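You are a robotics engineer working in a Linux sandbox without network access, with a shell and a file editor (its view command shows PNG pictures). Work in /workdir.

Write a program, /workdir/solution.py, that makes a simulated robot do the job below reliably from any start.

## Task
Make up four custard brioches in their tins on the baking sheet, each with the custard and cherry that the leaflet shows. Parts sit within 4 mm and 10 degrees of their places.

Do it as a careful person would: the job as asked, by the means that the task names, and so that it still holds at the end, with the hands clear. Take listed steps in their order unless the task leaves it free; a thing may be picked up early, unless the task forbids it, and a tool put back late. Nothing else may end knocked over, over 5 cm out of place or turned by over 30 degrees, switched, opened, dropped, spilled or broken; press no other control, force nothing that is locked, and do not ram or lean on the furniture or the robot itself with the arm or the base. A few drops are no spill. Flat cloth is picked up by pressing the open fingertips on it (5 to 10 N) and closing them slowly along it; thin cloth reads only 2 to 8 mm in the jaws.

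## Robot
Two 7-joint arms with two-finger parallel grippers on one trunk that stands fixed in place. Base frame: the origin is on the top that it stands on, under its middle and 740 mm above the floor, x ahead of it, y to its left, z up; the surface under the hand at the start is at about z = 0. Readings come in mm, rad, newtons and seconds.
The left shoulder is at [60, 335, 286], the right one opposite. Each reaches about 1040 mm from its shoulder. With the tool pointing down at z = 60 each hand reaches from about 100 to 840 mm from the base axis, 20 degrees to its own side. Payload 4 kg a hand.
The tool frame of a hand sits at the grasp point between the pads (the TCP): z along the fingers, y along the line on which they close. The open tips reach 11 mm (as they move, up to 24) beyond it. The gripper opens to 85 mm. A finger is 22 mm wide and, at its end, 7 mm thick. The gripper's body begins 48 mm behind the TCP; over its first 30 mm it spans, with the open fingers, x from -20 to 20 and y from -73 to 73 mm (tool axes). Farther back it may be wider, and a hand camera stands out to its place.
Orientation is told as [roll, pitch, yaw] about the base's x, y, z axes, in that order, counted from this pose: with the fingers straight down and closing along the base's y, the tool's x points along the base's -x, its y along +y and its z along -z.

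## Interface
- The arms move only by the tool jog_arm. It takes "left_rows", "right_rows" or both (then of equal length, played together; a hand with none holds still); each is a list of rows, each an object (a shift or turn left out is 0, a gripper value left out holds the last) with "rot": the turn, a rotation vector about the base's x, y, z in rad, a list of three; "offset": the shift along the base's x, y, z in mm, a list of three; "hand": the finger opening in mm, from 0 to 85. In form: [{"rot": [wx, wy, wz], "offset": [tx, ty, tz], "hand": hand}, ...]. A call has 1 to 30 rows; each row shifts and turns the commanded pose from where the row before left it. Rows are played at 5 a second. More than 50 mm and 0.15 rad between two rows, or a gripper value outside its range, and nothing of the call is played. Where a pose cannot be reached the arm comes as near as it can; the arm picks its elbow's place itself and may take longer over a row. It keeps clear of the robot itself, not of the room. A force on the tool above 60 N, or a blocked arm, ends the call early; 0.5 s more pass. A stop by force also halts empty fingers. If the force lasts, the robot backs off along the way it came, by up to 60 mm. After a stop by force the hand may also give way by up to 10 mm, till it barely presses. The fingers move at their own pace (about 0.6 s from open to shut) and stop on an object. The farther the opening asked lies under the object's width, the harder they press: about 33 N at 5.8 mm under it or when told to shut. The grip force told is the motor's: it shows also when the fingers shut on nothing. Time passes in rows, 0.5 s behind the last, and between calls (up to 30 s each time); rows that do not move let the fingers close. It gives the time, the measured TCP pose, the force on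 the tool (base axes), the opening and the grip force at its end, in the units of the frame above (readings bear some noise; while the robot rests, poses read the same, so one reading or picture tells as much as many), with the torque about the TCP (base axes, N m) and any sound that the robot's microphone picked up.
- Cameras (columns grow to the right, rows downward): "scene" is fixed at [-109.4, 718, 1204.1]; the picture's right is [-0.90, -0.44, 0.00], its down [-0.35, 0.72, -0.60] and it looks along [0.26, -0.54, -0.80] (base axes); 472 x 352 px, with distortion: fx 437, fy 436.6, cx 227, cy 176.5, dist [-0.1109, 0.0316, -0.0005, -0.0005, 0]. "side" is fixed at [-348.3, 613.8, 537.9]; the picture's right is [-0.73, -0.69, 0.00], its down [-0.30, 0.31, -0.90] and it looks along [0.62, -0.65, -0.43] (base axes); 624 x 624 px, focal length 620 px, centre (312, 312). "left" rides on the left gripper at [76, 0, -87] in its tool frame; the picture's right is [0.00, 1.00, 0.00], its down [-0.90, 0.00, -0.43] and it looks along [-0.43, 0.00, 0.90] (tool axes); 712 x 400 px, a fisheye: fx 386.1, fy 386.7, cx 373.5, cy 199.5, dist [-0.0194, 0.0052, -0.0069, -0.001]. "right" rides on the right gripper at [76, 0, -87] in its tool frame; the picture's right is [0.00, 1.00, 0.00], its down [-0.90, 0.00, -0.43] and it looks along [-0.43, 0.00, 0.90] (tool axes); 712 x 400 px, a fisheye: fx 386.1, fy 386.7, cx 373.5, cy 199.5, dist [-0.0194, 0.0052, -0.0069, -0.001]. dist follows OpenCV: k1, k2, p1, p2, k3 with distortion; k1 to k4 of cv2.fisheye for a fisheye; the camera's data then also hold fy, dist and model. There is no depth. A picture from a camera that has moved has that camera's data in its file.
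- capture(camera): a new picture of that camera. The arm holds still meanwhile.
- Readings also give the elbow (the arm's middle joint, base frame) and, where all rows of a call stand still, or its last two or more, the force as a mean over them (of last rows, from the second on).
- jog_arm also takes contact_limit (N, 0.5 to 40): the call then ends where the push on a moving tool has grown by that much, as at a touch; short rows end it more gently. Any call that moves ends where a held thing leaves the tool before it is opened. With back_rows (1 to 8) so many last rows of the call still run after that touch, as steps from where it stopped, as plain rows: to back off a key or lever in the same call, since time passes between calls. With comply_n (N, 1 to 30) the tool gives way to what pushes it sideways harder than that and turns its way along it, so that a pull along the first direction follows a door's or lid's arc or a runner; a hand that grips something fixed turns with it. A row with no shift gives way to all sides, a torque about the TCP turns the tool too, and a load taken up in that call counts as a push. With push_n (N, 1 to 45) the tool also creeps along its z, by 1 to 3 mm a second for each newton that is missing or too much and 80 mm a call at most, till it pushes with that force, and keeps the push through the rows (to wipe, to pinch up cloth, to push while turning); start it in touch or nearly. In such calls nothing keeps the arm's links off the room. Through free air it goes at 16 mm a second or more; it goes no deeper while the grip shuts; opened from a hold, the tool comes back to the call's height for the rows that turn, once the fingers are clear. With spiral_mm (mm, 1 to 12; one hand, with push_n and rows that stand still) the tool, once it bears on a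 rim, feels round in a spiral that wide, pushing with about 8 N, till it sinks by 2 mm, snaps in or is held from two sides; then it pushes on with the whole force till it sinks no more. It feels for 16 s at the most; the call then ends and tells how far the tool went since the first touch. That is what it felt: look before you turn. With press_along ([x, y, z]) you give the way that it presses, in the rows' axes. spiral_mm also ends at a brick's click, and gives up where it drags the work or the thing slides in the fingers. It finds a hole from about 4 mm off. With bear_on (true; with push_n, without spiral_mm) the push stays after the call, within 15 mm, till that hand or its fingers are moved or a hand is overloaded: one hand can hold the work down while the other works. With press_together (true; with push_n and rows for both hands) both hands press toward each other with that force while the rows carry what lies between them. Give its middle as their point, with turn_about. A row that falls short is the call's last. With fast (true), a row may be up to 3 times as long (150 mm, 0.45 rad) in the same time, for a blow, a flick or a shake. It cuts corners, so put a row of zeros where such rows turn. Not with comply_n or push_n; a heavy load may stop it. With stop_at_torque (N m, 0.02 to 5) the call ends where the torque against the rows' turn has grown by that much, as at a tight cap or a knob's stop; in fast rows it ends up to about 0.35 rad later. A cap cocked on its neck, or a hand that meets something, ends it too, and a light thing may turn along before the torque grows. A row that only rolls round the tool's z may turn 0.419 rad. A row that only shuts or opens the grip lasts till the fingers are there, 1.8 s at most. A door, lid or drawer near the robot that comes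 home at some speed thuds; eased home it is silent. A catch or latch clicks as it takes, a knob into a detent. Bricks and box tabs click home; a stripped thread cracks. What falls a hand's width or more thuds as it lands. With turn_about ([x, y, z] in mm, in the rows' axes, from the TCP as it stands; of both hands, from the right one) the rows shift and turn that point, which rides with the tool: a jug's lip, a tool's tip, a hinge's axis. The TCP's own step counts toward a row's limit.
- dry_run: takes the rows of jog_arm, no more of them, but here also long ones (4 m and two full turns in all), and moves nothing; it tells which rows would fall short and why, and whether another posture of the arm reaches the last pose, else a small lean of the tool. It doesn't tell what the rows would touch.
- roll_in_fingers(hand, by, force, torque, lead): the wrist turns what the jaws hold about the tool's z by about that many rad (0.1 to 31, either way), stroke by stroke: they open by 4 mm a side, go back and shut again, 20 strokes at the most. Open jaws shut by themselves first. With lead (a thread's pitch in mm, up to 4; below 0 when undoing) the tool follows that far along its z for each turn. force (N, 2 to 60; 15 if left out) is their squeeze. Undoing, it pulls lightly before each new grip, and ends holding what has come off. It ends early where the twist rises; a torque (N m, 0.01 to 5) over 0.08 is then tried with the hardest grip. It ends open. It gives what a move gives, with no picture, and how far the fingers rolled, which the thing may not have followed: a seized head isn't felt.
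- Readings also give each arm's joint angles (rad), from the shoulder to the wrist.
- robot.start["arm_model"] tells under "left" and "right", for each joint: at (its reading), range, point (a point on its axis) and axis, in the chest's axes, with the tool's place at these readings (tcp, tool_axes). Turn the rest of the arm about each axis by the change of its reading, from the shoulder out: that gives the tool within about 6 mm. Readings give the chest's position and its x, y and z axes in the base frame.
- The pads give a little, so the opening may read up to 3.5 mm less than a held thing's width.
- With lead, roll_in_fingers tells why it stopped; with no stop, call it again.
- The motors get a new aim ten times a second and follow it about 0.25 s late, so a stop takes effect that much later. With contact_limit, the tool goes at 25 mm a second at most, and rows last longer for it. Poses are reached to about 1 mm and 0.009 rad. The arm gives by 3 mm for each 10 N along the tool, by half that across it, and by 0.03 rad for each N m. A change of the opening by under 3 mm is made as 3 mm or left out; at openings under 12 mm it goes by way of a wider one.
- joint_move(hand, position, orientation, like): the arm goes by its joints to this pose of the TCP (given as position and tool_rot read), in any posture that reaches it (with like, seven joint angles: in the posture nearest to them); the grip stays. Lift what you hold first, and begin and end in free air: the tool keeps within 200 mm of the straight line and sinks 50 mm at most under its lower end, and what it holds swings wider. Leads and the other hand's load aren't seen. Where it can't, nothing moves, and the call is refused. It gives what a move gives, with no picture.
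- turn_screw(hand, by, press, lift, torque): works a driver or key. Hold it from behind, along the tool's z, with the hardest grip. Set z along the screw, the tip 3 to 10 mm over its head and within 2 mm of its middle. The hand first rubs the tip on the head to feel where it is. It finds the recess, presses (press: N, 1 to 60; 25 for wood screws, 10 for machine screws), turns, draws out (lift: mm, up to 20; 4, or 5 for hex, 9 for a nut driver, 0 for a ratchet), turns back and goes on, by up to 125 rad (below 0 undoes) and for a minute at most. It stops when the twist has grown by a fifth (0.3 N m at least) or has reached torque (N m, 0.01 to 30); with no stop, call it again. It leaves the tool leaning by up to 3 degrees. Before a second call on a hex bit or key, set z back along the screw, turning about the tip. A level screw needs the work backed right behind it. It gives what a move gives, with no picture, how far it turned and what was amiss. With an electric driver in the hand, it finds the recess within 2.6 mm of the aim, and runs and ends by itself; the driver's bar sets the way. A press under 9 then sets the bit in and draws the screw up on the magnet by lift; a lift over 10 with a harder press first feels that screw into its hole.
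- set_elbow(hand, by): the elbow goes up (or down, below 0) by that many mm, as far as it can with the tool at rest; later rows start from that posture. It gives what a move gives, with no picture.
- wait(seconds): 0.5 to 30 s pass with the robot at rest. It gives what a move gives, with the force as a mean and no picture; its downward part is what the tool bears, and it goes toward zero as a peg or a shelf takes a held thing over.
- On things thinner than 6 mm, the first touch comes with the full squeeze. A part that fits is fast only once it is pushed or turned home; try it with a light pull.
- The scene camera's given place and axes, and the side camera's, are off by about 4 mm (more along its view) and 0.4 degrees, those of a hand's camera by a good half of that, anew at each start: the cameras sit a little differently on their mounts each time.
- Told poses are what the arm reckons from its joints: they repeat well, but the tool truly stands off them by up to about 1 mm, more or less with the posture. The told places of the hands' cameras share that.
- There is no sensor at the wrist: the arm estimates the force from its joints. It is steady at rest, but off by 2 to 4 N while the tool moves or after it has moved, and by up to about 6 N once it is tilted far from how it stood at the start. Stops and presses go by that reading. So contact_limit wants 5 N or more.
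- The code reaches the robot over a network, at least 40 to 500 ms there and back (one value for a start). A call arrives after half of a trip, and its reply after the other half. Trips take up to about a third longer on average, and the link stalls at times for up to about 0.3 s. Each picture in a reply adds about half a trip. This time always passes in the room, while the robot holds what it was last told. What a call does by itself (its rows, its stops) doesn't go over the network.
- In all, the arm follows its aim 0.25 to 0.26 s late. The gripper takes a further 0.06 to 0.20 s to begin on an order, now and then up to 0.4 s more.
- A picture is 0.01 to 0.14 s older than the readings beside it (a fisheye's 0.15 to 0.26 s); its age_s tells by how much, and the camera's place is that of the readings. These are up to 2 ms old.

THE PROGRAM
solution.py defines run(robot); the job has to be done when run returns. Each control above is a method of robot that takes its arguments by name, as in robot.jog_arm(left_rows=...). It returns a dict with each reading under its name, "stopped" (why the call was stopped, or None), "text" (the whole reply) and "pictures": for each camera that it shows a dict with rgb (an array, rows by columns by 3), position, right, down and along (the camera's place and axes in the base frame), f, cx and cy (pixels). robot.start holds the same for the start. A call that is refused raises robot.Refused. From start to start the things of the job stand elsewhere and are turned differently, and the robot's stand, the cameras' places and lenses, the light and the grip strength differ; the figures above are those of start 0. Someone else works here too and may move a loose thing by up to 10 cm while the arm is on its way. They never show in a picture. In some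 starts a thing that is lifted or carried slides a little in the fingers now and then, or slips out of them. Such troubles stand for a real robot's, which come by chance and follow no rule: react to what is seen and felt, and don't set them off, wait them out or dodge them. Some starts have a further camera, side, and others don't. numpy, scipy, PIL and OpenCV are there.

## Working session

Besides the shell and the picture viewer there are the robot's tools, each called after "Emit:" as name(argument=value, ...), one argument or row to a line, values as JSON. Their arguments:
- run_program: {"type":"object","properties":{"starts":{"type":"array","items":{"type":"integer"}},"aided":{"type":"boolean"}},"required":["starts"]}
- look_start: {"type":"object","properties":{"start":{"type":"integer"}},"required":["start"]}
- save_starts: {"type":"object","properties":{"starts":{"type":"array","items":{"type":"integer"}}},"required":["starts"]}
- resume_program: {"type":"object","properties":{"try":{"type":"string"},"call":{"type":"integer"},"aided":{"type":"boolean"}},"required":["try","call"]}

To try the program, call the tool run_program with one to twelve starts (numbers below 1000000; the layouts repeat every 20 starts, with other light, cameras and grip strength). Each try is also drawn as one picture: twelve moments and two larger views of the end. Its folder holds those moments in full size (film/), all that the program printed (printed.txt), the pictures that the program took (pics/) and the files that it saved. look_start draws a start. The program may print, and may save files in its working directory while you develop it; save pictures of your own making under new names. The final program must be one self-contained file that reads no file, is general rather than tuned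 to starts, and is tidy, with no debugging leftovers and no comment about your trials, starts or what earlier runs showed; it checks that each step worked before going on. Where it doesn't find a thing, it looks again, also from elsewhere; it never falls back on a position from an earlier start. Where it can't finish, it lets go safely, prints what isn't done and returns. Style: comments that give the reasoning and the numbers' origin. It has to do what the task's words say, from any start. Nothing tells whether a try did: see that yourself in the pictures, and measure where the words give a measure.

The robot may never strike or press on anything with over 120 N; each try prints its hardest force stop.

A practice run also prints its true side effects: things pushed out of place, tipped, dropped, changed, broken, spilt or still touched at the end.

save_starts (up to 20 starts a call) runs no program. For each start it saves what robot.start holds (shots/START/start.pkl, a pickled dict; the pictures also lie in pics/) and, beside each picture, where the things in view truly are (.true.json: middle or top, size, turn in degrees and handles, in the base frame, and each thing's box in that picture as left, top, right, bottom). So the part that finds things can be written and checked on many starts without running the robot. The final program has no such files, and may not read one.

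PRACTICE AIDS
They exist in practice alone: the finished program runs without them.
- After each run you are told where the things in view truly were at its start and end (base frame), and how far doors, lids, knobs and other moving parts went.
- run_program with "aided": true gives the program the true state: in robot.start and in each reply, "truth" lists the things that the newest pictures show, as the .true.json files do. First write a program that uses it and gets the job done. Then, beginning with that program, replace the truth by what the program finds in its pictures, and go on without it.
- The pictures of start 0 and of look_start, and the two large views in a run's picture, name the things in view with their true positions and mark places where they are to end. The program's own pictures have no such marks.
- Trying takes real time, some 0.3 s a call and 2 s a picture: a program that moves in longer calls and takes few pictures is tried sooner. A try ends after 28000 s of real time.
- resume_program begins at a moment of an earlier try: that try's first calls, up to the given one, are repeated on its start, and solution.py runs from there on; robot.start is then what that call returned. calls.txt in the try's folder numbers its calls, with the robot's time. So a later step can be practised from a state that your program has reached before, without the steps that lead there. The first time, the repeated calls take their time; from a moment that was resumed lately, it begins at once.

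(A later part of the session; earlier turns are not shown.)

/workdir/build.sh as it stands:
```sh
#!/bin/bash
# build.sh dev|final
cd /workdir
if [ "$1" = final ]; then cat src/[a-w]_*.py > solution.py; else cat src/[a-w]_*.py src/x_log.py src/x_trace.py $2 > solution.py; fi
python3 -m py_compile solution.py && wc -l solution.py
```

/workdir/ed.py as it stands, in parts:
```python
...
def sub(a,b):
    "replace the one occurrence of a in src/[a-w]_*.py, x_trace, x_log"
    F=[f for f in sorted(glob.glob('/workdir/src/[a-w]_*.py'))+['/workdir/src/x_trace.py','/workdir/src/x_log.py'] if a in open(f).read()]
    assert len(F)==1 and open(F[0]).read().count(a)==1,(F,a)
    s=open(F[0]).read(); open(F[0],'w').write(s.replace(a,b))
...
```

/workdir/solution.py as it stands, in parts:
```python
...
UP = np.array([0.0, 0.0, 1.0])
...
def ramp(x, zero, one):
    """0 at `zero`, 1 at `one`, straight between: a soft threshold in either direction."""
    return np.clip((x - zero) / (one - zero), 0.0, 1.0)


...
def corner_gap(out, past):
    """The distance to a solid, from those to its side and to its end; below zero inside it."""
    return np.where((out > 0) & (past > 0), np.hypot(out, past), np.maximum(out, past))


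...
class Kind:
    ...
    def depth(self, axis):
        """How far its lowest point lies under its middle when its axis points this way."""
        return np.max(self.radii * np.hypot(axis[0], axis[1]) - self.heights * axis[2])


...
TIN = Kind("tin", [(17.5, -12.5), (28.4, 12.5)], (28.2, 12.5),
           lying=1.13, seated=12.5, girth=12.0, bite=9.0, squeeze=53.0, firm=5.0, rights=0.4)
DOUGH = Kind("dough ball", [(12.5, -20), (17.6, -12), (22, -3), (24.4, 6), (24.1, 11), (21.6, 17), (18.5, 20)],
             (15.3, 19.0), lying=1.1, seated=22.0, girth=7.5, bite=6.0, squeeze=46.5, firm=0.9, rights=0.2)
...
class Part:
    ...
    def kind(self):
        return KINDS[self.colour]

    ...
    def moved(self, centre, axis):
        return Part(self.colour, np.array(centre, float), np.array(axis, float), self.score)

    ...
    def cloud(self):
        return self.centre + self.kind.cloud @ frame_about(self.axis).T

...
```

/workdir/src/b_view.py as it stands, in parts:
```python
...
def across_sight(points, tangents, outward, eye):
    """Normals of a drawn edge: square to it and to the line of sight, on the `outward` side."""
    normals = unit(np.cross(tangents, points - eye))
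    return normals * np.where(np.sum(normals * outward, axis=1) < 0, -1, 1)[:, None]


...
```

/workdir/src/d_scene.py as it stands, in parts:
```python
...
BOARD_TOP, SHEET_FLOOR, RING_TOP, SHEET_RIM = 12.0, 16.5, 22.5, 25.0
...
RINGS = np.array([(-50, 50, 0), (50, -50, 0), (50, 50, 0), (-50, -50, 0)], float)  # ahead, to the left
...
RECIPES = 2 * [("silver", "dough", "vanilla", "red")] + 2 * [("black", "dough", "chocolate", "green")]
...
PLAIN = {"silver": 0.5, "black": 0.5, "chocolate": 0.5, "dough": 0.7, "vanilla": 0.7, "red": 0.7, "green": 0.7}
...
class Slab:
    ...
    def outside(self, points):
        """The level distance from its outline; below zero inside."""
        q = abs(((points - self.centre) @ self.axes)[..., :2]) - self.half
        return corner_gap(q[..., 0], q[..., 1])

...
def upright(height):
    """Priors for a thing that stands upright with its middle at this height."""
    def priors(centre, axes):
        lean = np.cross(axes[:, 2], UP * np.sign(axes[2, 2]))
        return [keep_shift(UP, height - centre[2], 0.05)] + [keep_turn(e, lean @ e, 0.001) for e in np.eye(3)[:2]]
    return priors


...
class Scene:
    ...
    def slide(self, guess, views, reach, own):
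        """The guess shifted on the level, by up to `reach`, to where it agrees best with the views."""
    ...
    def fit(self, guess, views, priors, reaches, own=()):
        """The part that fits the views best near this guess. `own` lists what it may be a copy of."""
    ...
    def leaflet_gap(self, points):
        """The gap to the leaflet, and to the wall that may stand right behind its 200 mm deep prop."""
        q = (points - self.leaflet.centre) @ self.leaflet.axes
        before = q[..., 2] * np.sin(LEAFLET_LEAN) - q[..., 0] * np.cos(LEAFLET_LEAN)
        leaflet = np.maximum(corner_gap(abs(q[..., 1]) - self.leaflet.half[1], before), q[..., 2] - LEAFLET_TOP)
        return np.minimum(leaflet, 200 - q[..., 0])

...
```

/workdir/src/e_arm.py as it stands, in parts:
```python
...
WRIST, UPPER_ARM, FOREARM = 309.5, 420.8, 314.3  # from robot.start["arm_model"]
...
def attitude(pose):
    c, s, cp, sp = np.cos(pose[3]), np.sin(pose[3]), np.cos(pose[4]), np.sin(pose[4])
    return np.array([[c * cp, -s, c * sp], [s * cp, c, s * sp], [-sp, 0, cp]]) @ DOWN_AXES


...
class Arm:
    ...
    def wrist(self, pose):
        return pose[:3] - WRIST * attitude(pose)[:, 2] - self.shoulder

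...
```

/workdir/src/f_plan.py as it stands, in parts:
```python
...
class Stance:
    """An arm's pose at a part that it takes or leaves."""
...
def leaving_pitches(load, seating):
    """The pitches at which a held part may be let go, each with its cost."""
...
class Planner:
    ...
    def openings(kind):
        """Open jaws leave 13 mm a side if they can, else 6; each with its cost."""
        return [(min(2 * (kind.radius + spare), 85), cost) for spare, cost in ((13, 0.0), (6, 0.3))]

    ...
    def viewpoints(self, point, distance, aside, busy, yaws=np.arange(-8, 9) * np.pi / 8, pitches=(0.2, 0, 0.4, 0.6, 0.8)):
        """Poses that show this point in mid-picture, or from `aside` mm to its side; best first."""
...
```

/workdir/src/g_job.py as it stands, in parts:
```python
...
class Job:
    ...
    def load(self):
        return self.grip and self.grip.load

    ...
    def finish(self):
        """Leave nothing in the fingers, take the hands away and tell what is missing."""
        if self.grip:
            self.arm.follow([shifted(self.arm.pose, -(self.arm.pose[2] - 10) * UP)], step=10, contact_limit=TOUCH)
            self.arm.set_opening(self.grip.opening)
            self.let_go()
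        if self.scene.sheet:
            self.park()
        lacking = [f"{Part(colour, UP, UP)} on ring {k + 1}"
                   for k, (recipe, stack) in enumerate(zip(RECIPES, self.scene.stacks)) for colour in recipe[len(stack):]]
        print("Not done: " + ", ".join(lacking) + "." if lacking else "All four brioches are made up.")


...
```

```bash
cd /workdir && sed -n 105,130p src/b_view.py; echo ......; sed -n 150,157p src/d_scene.py; echo ...; sed -n 206,216p src/d_scene.py; echo ...; sed -n 282,292p src/d_scene.py; echo ...; sed -n 326,345p src/d_scene.py; echo ...; sed -n 432,513p src/d_scene.py; echo ...; sed -n 94,104p src/e_arm.py; echo ...; sed -n 168,226p src/f_plan.py
```

```text
        self.tint = np.hypot(red, yellow)

    def likeness(self, colour):
        """How much each pixel looks like this colour, from 0 to 1.

        Measured hue and tint: red 1 deg, 1.1; chocolate 30, 0.33; wood 47, 0.39; dough 66, 0.3;
        vanilla 75, 0.75; green 130, 0.9; metal and table top under 0.1. The limits lie midway.
        """
        if colour not in self._maps:
            h, t, light = self.hue, self.tint, self.light
            # The cameras saturate at about 230, first in red: pale things in the sun go lemon, then white.
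            glare = ramp(self.rgb.max(axis=2), 200, 220) * np.maximum(ramp(abs(h - 100), 45, 33), ramp(t, 0.14, 0.08) / 2)
            rules = {
                "red": lambda: ramp(abs(h), 24, 14) * ramp(t, 0.35, 0.6),
                "green": lambda: ramp(h, 92, 108) * ramp(t, 0.2, 0.4),
                "vanilla": lambda: np.maximum(ramp(abs(h - 78), 19, 12) * ramp(t, 0.45, 0.6), glare * ramp(t, 0.2, 0.35)),
                "dough": lambda: np.maximum(ramp(abs(h - 70), 17, 11) * ramp(t, 0.11, 0.19), glare) * ramp(t, 0.62, 0.5),
                # Its glossy sides mirror the wood's hue, but stay darker than any shadow on it.
                "chocolate": lambda: np.maximum(ramp(abs(h - 20), 23, 16) * ramp(t, 0.7, 0.55) * ramp(light, 0.25, 0.0),
                                                ramp(abs(h - 38), 22, 16) * ramp(light, -0.6, -0.9)) * ramp(t, 0.09, 0.17),
                "wood": lambda: ramp(abs(h - 46), 13, 8) * ramp(t, 0.15, 0.25) * ramp(t, 0.65, 0.55),
                "black": lambda: ramp(t, 0.27, 0.17) * ramp(light, -0.2, -0.5),
                "silver": lambda: ramp(t, 0.24, 0.12) * ramp(light, -0.6, -0.3),
                "grey": lambda: ramp(t, 0.24, 0.12),
            }
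            self._maps[colour] = rules[colour]().astype(np.float32)
......
        """A part of this colour as it belongs on ring k."""
        return Part(colour, self.ring(k) + KINDS[colour].seated * UP, UP)

    def from_rings(self, points):
        """The level distance from the middle of the nearest ring."""
        return np.linalg.norm(abs(((points - self.sheet.centre) @ self.sheet.axes)[..., :2]) - abs(RINGS[0, :2]), axis=-1)

    def ground(self, point):
...
        groups = []
        for outward in circle(1.0, 0.0, 4) @ axes.T:
            side = np.cross(UP, outward)
            # Seen from inside, that top lies between the dark wall and the wood.
            if (view.eye - centre) @ outward < SHEET_HALF + 20:
                for half, outer, lighter in ((SHEET_HALF, True, 0), (SHEET_HALF - 2.6, False, 1)):
                    points = centre + half * outward + along * side + (SHEET_RIM - 1) * UP
                    groups.append((points, across_sight(points, side, np.tile(outward, (24, 1)), view.eye), outer, lighter))
        for middle, stack in zip(centre + RINGS @ axes.T, self.stacks):
            if not stack and unit(view.eye - middle)[2] > 0.8:
                for radius in RING_RADII:
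...
            part.score *= 0.8  # with no lip to bear out, this also fits the outline of an upright one
        return part

    def could_rest(self, part):
        """A part is neither inside the board or the leaflet nor held up by thin air."""
        cloud = part.cloud()
        inside = min(corner_gap(self.board.outside(cloud), cloud[:, 2] - BOARD_TOP).min(), self.leaflet_gap(cloud).min())
        foot = cloud[cloud[:, 2] < cloud[:, 2].min() + 2]
        return inside > -5 and (foot[0, 2] < 5 or self.board.outside(foot).min() < -2)

    def identify(self, colour, point, views, own=()):
...
        tipped = best_of(poses, 4)
        return tipped if tipped.score > standing.score + 0.02 else standing  # it has more freedom to fit with

    def perched(self, place, views):
        """The best fit to a part that has come down on this place askew or off its middle."""
        kind = place.kind
        tilts = [] if kind is CHERRY else itertools.product((0.45, kind.lying), np.arange(8) * np.pi / 4)
        axes = [UP] + [tilted(tilt, heading) for tilt, heading in tilts]
        axes += [-UP] if kind in (TIN, DOUGH) else []
        rough = [self.slide(place.moved(place.centre + rise * UP, axis), views, 16, ()) for axis in axes for rise in (0, 5, 10)]
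        rough.sort(key=lambda part: -part.score)
        part = max((self.fit(guess, views, near(guess, 4, 0.2), (4, 3, 2, 1.5, 1.5)) for guess in [place] + rough[:5]),
                   key=lambda part: part.score)
        part.tell_ends(views)
        return part

    def covered(self, k):
        return any(np.linalg.norm((part.centre - self.ring(k))[:2]) < 25 for part in self.loose)

    def track(self, part, views):
...
        """Add a find, unless it overlaps something that is better borne out."""
        rivals = [p for p in self.parts if p.gap(part.centre) < 0 or part.gap(p.centre) < 0]
        if all(p in self.loose and p.score / PLAIN[p.colour] < part.score / PLAIN[part.colour] for p in rivals):
            same = [p for p in rivals if p.colour == part.colour][:1]
            self.loose = [p for p in self.loose if p not in rivals] + (same or [part])
            self.loose[-1].take_over(part)

    def check_top(self, k, views):
        """Measure the uppermost part on ring k. Tells whether it is there, upright and in its place."""
        part = self.stacks[k][-1]
        place = self.place(k, part.colour)
        views = self.views_of(place.centre, part.kind.radius, views, 3)
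        seen = self.fit(place, views, upright(place.centre[2]), (5, 4, 3, 2, 1.5, 1.5), [part])
        seen.tell_ends([] if self.held else views)
        off = np.linalg.norm(seen.centre - place.centre)
        # The task allows 4 mm and 0.17 rad. One view can only catch what is plainly wrong; several
        # measure to about 0.5 mm across, 0.8 mm in height and 0.03 rad, and that much is kept back.
        good = seen.score > FOUND and seen.stands and off < (3.5 if len(views) > 1 else 5.5)
        if good and len(views) > 1:
            raised, leaning = (self.fit(seen, views, near(seen, (3, 3, height), lean), (4, 3, 2, 1.5, 1.5), [part])
                               for height, lean in ((5, 0.01), (1, 0.2)))
            # A custard's lean shows less well, but it stands flat or else hangs on the dough's lip at 0.4 rad.
            good = raised.centre[2] < place.centre[2] + 3.2 and (leaning.tilt < 0.14 if part.kind in (TIN, DOUGH) else leaning.stands)
        if good:
            part.take_over(seen)
        return good

    def seat_ready(self, k, kind, view):
        """Measure what a part of this kind is to go into on ring k. Tells whether it is there and empty."""
        there = self.check_top(k, [view]) if self.stacks[k] else self.refit_sheet([view], (4, 3, 2, 1.5)) > FOUND
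        places = [self.place(k, colour) for colour in KINDS if KINDS[colour] is kind]
        return there and all(self.fit(place, [view], upright(place.centre[2]), (4, 3, 2, 1.5, 1.5)).score < PLAIN[place.colour]
                             for place in places)

    def adopt(self, k, views):
        """A part that has come down just where it is due counts as seated, if it passes the same check."""
        stack = self.stacks[k]
        for part in [p for p in self.loose if (p.colour,) == RECIPES[k][len(stack):][:1] and p.stands]:
            if np.linalg.norm(part.centre - self.place(k, part.colour).centre) < 4 and len(views) > 1:
                self.loose.remove(part)
                stack.append(part)
                if not self.check_top(k, views):
                    self.loose.append(stack.pop())
                return

    def stack_holds(self, k, views):
        """Whether these views bear out what is listed for ring k, as far as it can be seen."""
        return not self.stacks[k] or self.covered(k) or self.check_top(k, views)

    # ---- room to move in

    def leaflet_gap(self, points):
        """The gap to the leaflet, and to the wall that may stand right behind its 200 mm deep prop."""
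        q = (points - self.leaflet.centre) @ self.leaflet.axes
        before = q[..., 2] * np.sin(LEAFLET_LEAN) - q[..., 0] * np.cos(LEAFLET_LEAN)
        leaflet = np.maximum(corner_gap(abs(q[..., 1]) - self.leaflet.half[1], before), q[..., 2] - LEAFLET_TOP)
        return np.minimum(leaflet, 200 - q[..., 0])

    @staticmethod
    def robot_gap(points):
        """The gap to the arms' pedestals and to the camera mast with its bracket."""
        x, y, z = points[..., 0], points[..., 1], points[..., 2]
        pedestals = corner_gap(np.hypot(x - SHOULDER[0], abs(y) - SHOULDER[1]) - 50, z - SHOULDER[2] - 60)
        bracket = corner_gap(corner_gap(x - 85, abs(y) - 30), abs(z - 95) - 20)
        return np.minimum(np.minimum(pedestals, bracket), np.hypot(x, y) - 52)

    def gap(self, points, extra=0.0, ignore=()):
        """The least room that any of these points has, less its `extra`."""
        z = points[:, 2]
        gaps = np.minimum(np.minimum(self.leaflet_gap(points), self.robot_gap(points)), z)
        low = z < 130  # a finished brioche is 81 high
        if low.any():
            p, z, on_sheet = points[low], z[low], self.sheet.outside(points[low])
            from_ring = self.from_rings(p)
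            solids = [gaps[low], corner_gap(self.board.outside(p), z - BOARD_TOP),
                      corner_gap(on_sheet, z - SHEET_FLOOR), corner_gap(abs(on_sheet + 4) - 4, z - SHEET_RIM),
                      corner_gap(abs(from_ring - np.mean(RING_RADII)) - np.ptp(RING_RADII) / 2, z - RING_TOP)]
            first, last = p.min(axis=0) - 70, p.max(axis=0) + 70
            solids += [part.gap(p) for part in self.parts
                       if part not in ignore and np.all((part.centre > first) & (part.centre < last))]
            gaps[low] = np.min(solids, axis=0)
        return np.min(gaps - extra)
...
        """A quick estimate, to sort out poses before dry_run is asked."""
        wrist = self.wrist(pose)
        span = np.linalg.norm(wrist)
        if not 247 < span < 716:  # the elbow's range gives 240 to 725
            return False
        # Were the upper arm to pass the vertical, the shoulder would spin round onto its stop.
        rise = np.arcsin(wrist[2] / span) + np.arccos((UPPER_ARM ** 2 + span ** 2 - FOREARM ** 2) / (2 * UPPER_ARM * span))
        # The last joint leaves about 1 rad of turn inward from the arm's heading and 5 outward.
        return rise < 1.48 and -1.0 < self.side * (pose[3] - heading_of(wrist)) < 5.0

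    def at_ease(self, pose):
...
        cleared.stacks = []
        helps = piles and next(Planner(cleared, self.arms).grips(part, place, False, busy, 0.0), None)
        return piles[0] if helps else None

    def releases(self, grip, place, spots, part=None):
        """Ways to let go of what this grip holds, best first: at `place` if given, else on one of the spots."""
        arm, load, kind = grip.arm, grip.load, grip.load.kind
        stances = []
        for (pitch, leaning), yaw in itertools.product(leaving_pitches(load, bool(place)), np.arange(-12, 13) * np.pi / 6):
            axis = attitude([0, 0, 0, yaw, pitch]) @ load.axis
            for centre, remote in [(place.centre, 0.0)] if place else [(s + kind.depth(axis) * UP, c) for s, c in spots]:
                pose = pose_with(load.centre, centre, yaw, pitch)
                if arm.reaches(pose) and (abs(axis[2]) > 0.8 or self.can_right(centre, axis)):
                    cost = leaning + remote + arm.strain(pose) + 0.1 * abs(yaw - grip.pose[3])
                    stances += [Stance(arm, pose, opening, load, cost + narrow) for opening, narrow in self.openings(kind)]
        # Half a millimetre keeps it from being pressed down, and a drop of up to 5 mm does it no harm.
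        # While it is yet to be taken, some of that is kept back for what the grip may turn out to be.
        rises = np.arange(0.5, 3.1 if part and place else 5.1, 0.5)
        return best_first(by_cost(stances), lambda stance: self.settle(stance, part, rises), 60)

    def can_right(self, centre, axis):
        """Whether a part lying so could be stood up: for that the hand leans 0.55 rad toward its top."""
        pose = np.array([*centre, heading_of(axis), 0.55])
        behind = centre - 200 * attitude(pose)[:, 2]  # where the hand, some 90 mm across, is bulkiest
        return any(arm.at_ease(pose) for arm in self.arms) and self.scene.gap(behind[None]) > 90

    def spots(self, part, place):
        """Free spots on the board from which one arm could take this part on to its place, with costs."""
        board, radius = self.scene.board, part.kind.radius
        grid = itertools.product(*(np.arange(55 - half, half - 55, 15) for half in board.half), [BOARD_TOP])
        points = board.centre + np.array(list(grid)) @ board.axes.T
        free = np.min([self.scene.sheet.outside(points)] + [np.linalg.norm((points - p.centre)[:, :2], axis=1) - p.kind.radius
                                                             for p in self.scene.loose if p is not part], axis=0) - radius
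        costs = np.linalg.norm(points - part.centre, axis=1) / 400 + ramp(free, 60, 20)
        spots = []
        for k in np.argsort(costs):
            if (len(spots) < 10 and free[k] > 20 and all(np.linalg.norm(points[k] - s) > 50 for s, _ in spots)
                    and any(all(arm.at_ease(np.array([*p[:2], 60, 0, 0])) for p in (points[k], place.centre))
                            for arm in self.arms)):
                spots.append((points[k], costs[k]))
        return spots

    def viewpoints(self, point, distance, aside, busy, yaws=np.arange(-8, 9) * np.pi / 8, pitches=(0.2, 0, 0.4, 0.6, 0.8)):
        """Poses that show this point in mid-picture, or from `aside` mm to its side; best first."""
        aim = CAMERA_AT + distance * CAMERA_ALONG + [0, aside, 0]
        stances = []
        for arm, yaw, pitch in itertools.product(self.arms, yaws, pitches):
            pose = pose_with(aim, point, yaw, pitch)
            if arm.reaches(pose):
                change = 0.3 * abs(yaw - arm.pose[3]) if arm is busy else 1.0
                stances.append(Stance(arm, pose, 85.0, None, arm.strain(pose) + 2 * abs(pitch - pitches[0]) + change))

        def examine(stance):
            pose = self.aloft(stance.pose, stance.opening, room=8.0)
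            if pose is None or not stance.arm.reaches(pose):
                return None
            return replace(stance, pose=pose, cost=stance.cost + (pose[2] - stance.pose[2]) / 40)

        return best_first(by_cost(stances), examine, 40)
```

```bash
cd /workdir && cp -r src old/src_023 && cat ed.py && cat > /tmp/e1.py <<'EOF'
import sys; sys.path.insert(0,'/workdir')
def sub(f,a,b):
    p='/workdir/src/'+f; s=open(p).read(); assert s.count(a)==1,(f,a,s.count(a)); open(p,'w').write(s.replace(a,b))
sub('b_view.py','''            glare = ramp(self.rgb.max(axis=2), 200, 220) * np.maximum(ramp(abs(h - 100), 45, 33), ramp(t, 0.14, 0.08) / 2)
''','''            glare = ramp(self.rgb.max(axis=2), 200, 220)
            glare = glare * np.maximum(ramp(abs(h - 100), 45, 33), ramp(t, 0.14, 0.08) / 2)
''')
sub('b_view.py','''np.maximum(ramp(abs(h - 78), 19, 12) * ramp(t, 0.45, 0.6), glare * ramp(t, 0.2, 0.35)),
''','''np.maximum(ramp(abs(h - 78), 19, 12) * ramp(t, 0.45, 0.6),
                                              glare * ramp(t, 0.2, 0.35)),
''')
sub('b_view.py','''"dough": lambda: np.maximum(ramp(abs(h - 70), 17, 11) * ramp(t, 0.11, 0.19), glare) * ramp(t, 0.62, 0.5),
''','''"dough": lambda: ramp(t, 0.62, 0.5) * np.maximum(ramp(abs(h - 70), 17, 11) * ramp(t, 0.11, 0.19),
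                                                                 glare),
''')
sub('b_view.py','''"chocolate": lambda: np.maximum(ramp(abs(h - 20), 23, 16) * ramp(t, 0.7, 0.55) * ramp(light, 0.25, 0.0),
                                                ramp(abs(h - 38), 22, 16) * ramp(light, -0.6, -0.9)) * ramp(t, 0.09, 0.17),
''','''"chocolate": lambda: ramp(t, 0.09, 0.17) * np.maximum(
                    ramp(abs(h - 20), 23, 16) * ramp(t, 0.7, 0.55) * ramp(light, 0.25, 0.0),
                    ramp(abs(h - 38), 22, 16) * ramp(light, -0.6, -0.9)),
''')
sub('d_scene.py','''        return np.linalg.norm(abs(((points - self.sheet.centre) @ self.sheet.axes)[..., :2]) - abs(RINGS[0, :2]), axis=-1)
''','''        on_sheet = (points - self.sheet.centre) @ self.sheet.axes
        return np.linalg.norm(abs(on_sheet[..., :2]) - abs(RINGS[0, :2]), axis=-1)
''')
sub('d_scene.py','''                    groups.append((points, across_sight(points, side, np.tile(outward, (24, 1)), view.eye), outer, lighter))
''','''                    normals = across_sight(points, side, np.tile(outward, (24, 1)), view.eye)
                    groups.append((points, normals, outer, lighter))
''')
sub('d_scene.py','''        inside = min(corner_gap(self.board.outside(cloud), cloud[:, 2] - BOARD_TOP).min(), self.leaflet_gap(cloud).min())
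''','''        inside = np.min([corner_gap(self.board.outside(cloud), cloud[:, 2] - BOARD_TOP), self.leaflet_gap(cloud)])
''')
sub('d_scene.py','''        rough = [self.slide(place.moved(place.centre + rise * UP, axis), views, 16, ()) for axis in axes for rise in (0, 5, 10)]
''','''        rough = [self.slide(place.moved(place.centre + rise * UP, axis), views, 16, ())
                 for axis in axes for rise in (0, 5, 10)]
''')
sub('d_scene.py','''            good = raised.centre[2] < place.centre[2] + 3.2 and (leaning.tilt < 0.14 if part.kind in (TIN, DOUGH) else leaning.stands)
''','''            straight = leaning.tilt < 0.14 if part.kind in (TIN, DOUGH) else leaning.stands
            good = straight and raised.centre[2] < place.centre[2] + 3.2
''')
sub('d_scene.py','''        return there and all(self.fit(place, [view], upright(place.centre[2]), (4, 3, 2, 1.5, 1.5)).score < PLAIN[place.colour]
                             for place in places)
''','''        fits = (self.fit(place, [view], upright(place.centre[2]), (4, 3, 2, 1.5, 1.5)) for place in places)
        return there and all(part.score < PLAIN[part.colour] for part in fits)
''')
sub('e_arm.py','''        rise = np.arcsin(wrist[2] / span) + np.arccos((UPPER_ARM ** 2 + span ** 2 - FOREARM ** 2) / (2 * UPPER_ARM * span))
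''','''        bend = np.arccos((UPPER_ARM ** 2 + span ** 2 - FOREARM ** 2) / (2 * UPPER_ARM * span))
        rise = np.arcsin(wrist[2] / span) + bend
''')
sub('f_plan.py','''        stances = []
        for (pitch, leaning), yaw in itertools.product(leaving_pitches(load, bool(place)), np.arange(-12, 13) * np.pi / 6):
            axis = attitude([0, 0, 0, yaw, pitch]) @ load.axis
            for centre, remote in [(place.centre, 0.0)] if place else [(s + kind.depth(axis) * UP, c) for s, c in spots]:
''','''        stances, yaws = [], np.arange(-12, 13) * np.pi / 6
        for (pitch, leaning), yaw in itertools.product(leaving_pitches(load, bool(place)), yaws):
            axis = attitude([0, 0, 0, yaw, pitch]) @ load.axis
            centres = [(place.centre, 0.0)] if place else [(s + kind.depth(axis) * UP, c) for s, c in spots]
            for centre, remote in centres:
''')
sub('f_plan.py','''                    stances += [Stance(arm, pose, opening, load, cost + narrow) for opening, narrow in self.openings(kind)]
        # Half''','''                    stances += [Stance(arm, pose, opening, load, cost + narrow)
                                for opening, narrow in self.openings(kind)]
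        # Half''')
sub('f_plan.py','''        free = np.min([self.scene.sheet.outside(points)] + [np.linalg.norm((points - p.centre)[:, :2], axis=1) - p.kind.radius
                                                             for p in self.scene.loose if p is not part], axis=0) - radius
''','''        gaps = [np.linalg.norm((points - p.centre)[:, :2], axis=1) - p.kind.radius
                for p in self.scene.loose if p is not part]
        free = np.min([self.scene.sheet.outside(points), *gaps], axis=0) - radius
''')
sub('f_plan.py','''    def viewpoints(self, point, distance, aside, busy, yaws=np.arange(-8, 9) * np.pi / 8, pitches=(0.2, 0, 0.4, 0.6, 0.8)):
''','''    def viewpoints(self, point, distance, aside, busy, yaws=np.arange(-8, 9) * np.pi / 8,
                   pitches=(0.2, 0, 0.4, 0.6, 0.8)):
''')
sub('g_job.py','''        lacking = [f"{Part(colour, UP, UP)} on ring {k + 1}"
                   for k, (recipe, stack) in enumerate(zip(RECIPES, self.scene.stacks)) for colour in recipe[len(stack):]]
''','''        lacking = [f"{Part(colour, UP, UP)} on ring {k + 1}"
                   for k, stack in enumerate(self.scene.stacks) for colour in RECIPES[k][len(stack):]]
''')
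EOF
python3 /tmp/e1.py && awk 'length>120 {print FILENAME": "FNR": "length": "$0}' src/[a-w]_*.py; ./build.sh final && grep -n -i "truth\|open(\|pickle\|log(\"\|log('\|debug\|trial\|run 0" solution.py | head; sed -n 205,222p src/d_scene.py
```

```text
import glob
def sub(a,b):
    "replace the one occurrence of a in src/[a-w]_*.py, x_trace, x_log"
    F=[f for f in sorted(glob.glob('/workdir/src/[a-w]_*.py'))+['/workdir/src/x_trace.py','/workdir/src/x_log.py'] if a in open(f).read()]
    assert len(F)==1 and open(F[0]).read().count(a)==1,(F,a)
    s=open(F[0]).read(); open(F[0],'w').write(s.replace(a,b))
def between(a,b,new):
    "replace from the start of a up to the start of b"
    F=[f for f in sorted(glob.glob('/workdir/src/[a-w]_*.py'))+['/workdir/src/x_trace.py'] if a in open(f).read()]
    assert len(F)==1 and open(F[0]).read().count(a)==1,(F,a)
    s=open(F[0]).read(); i=s.index(a); j=s.index(b,i) if b else len(s); open(F[0],'w').write(s[:i]+new+s[j:])
1956 solution.py
421:    # The pads seem moved by this much; in truth the camera has moved the opposite way.
        """Both edges of the rim's bright top, and both feet of each empty ring seen from above."""
        along, spokes = np.linspace(-92, 92, 24)[:, None], circle(1.0, 0.0, 24)
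        groups = []
        for outward in circle(1.0, 0.0, 4) @ axes.T:
            side = np.cross(UP, outward)
            # Seen from inside, that top lies between the dark wall and the wood.
            if (view.eye - centre) @ outward < SHEET_HALF + 20:
                for half, outer, lighter in ((SHEET_HALF, True, 0), (SHEET_HALF - 2.6, False, 1)):
                    points = centre + half * outward + along * side + (SHEET_RIM - 1) * UP
                    normals = across_sight(points, side, np.tile(outward, (24, 1)), view.eye)
                    groups.append((points, normals, outer, lighter))
        for middle, stack in zip(centre + RINGS @ axes.T, self.stacks):
            if not stack and unit(view.eye - middle)[2] > 0.8:
                for radius in RING_RADII:
                    points = middle + radius * spokes + (SHEET_FLOOR + 1) * UP
                    groups.append((points, across_sight(points, np.cross(UP, spokes), spokes, view.eye), False, 0))
        edges = Edges.joined(groups, "grey", faint=0.08)
        return self.visible(edges.only(np.linalg.norm(edges.points - view.eye, axis=1) < 1.6 * view.eye[2]), view)
```

```bash
cd /workdir && sed -i 's/; in truth the camera has moved the opposite way/; really the camera has moved the opposite way/' src/*.py && ./build.sh final && cp solution.py old/solution_024.py
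```

```text
1956 solution.py
```

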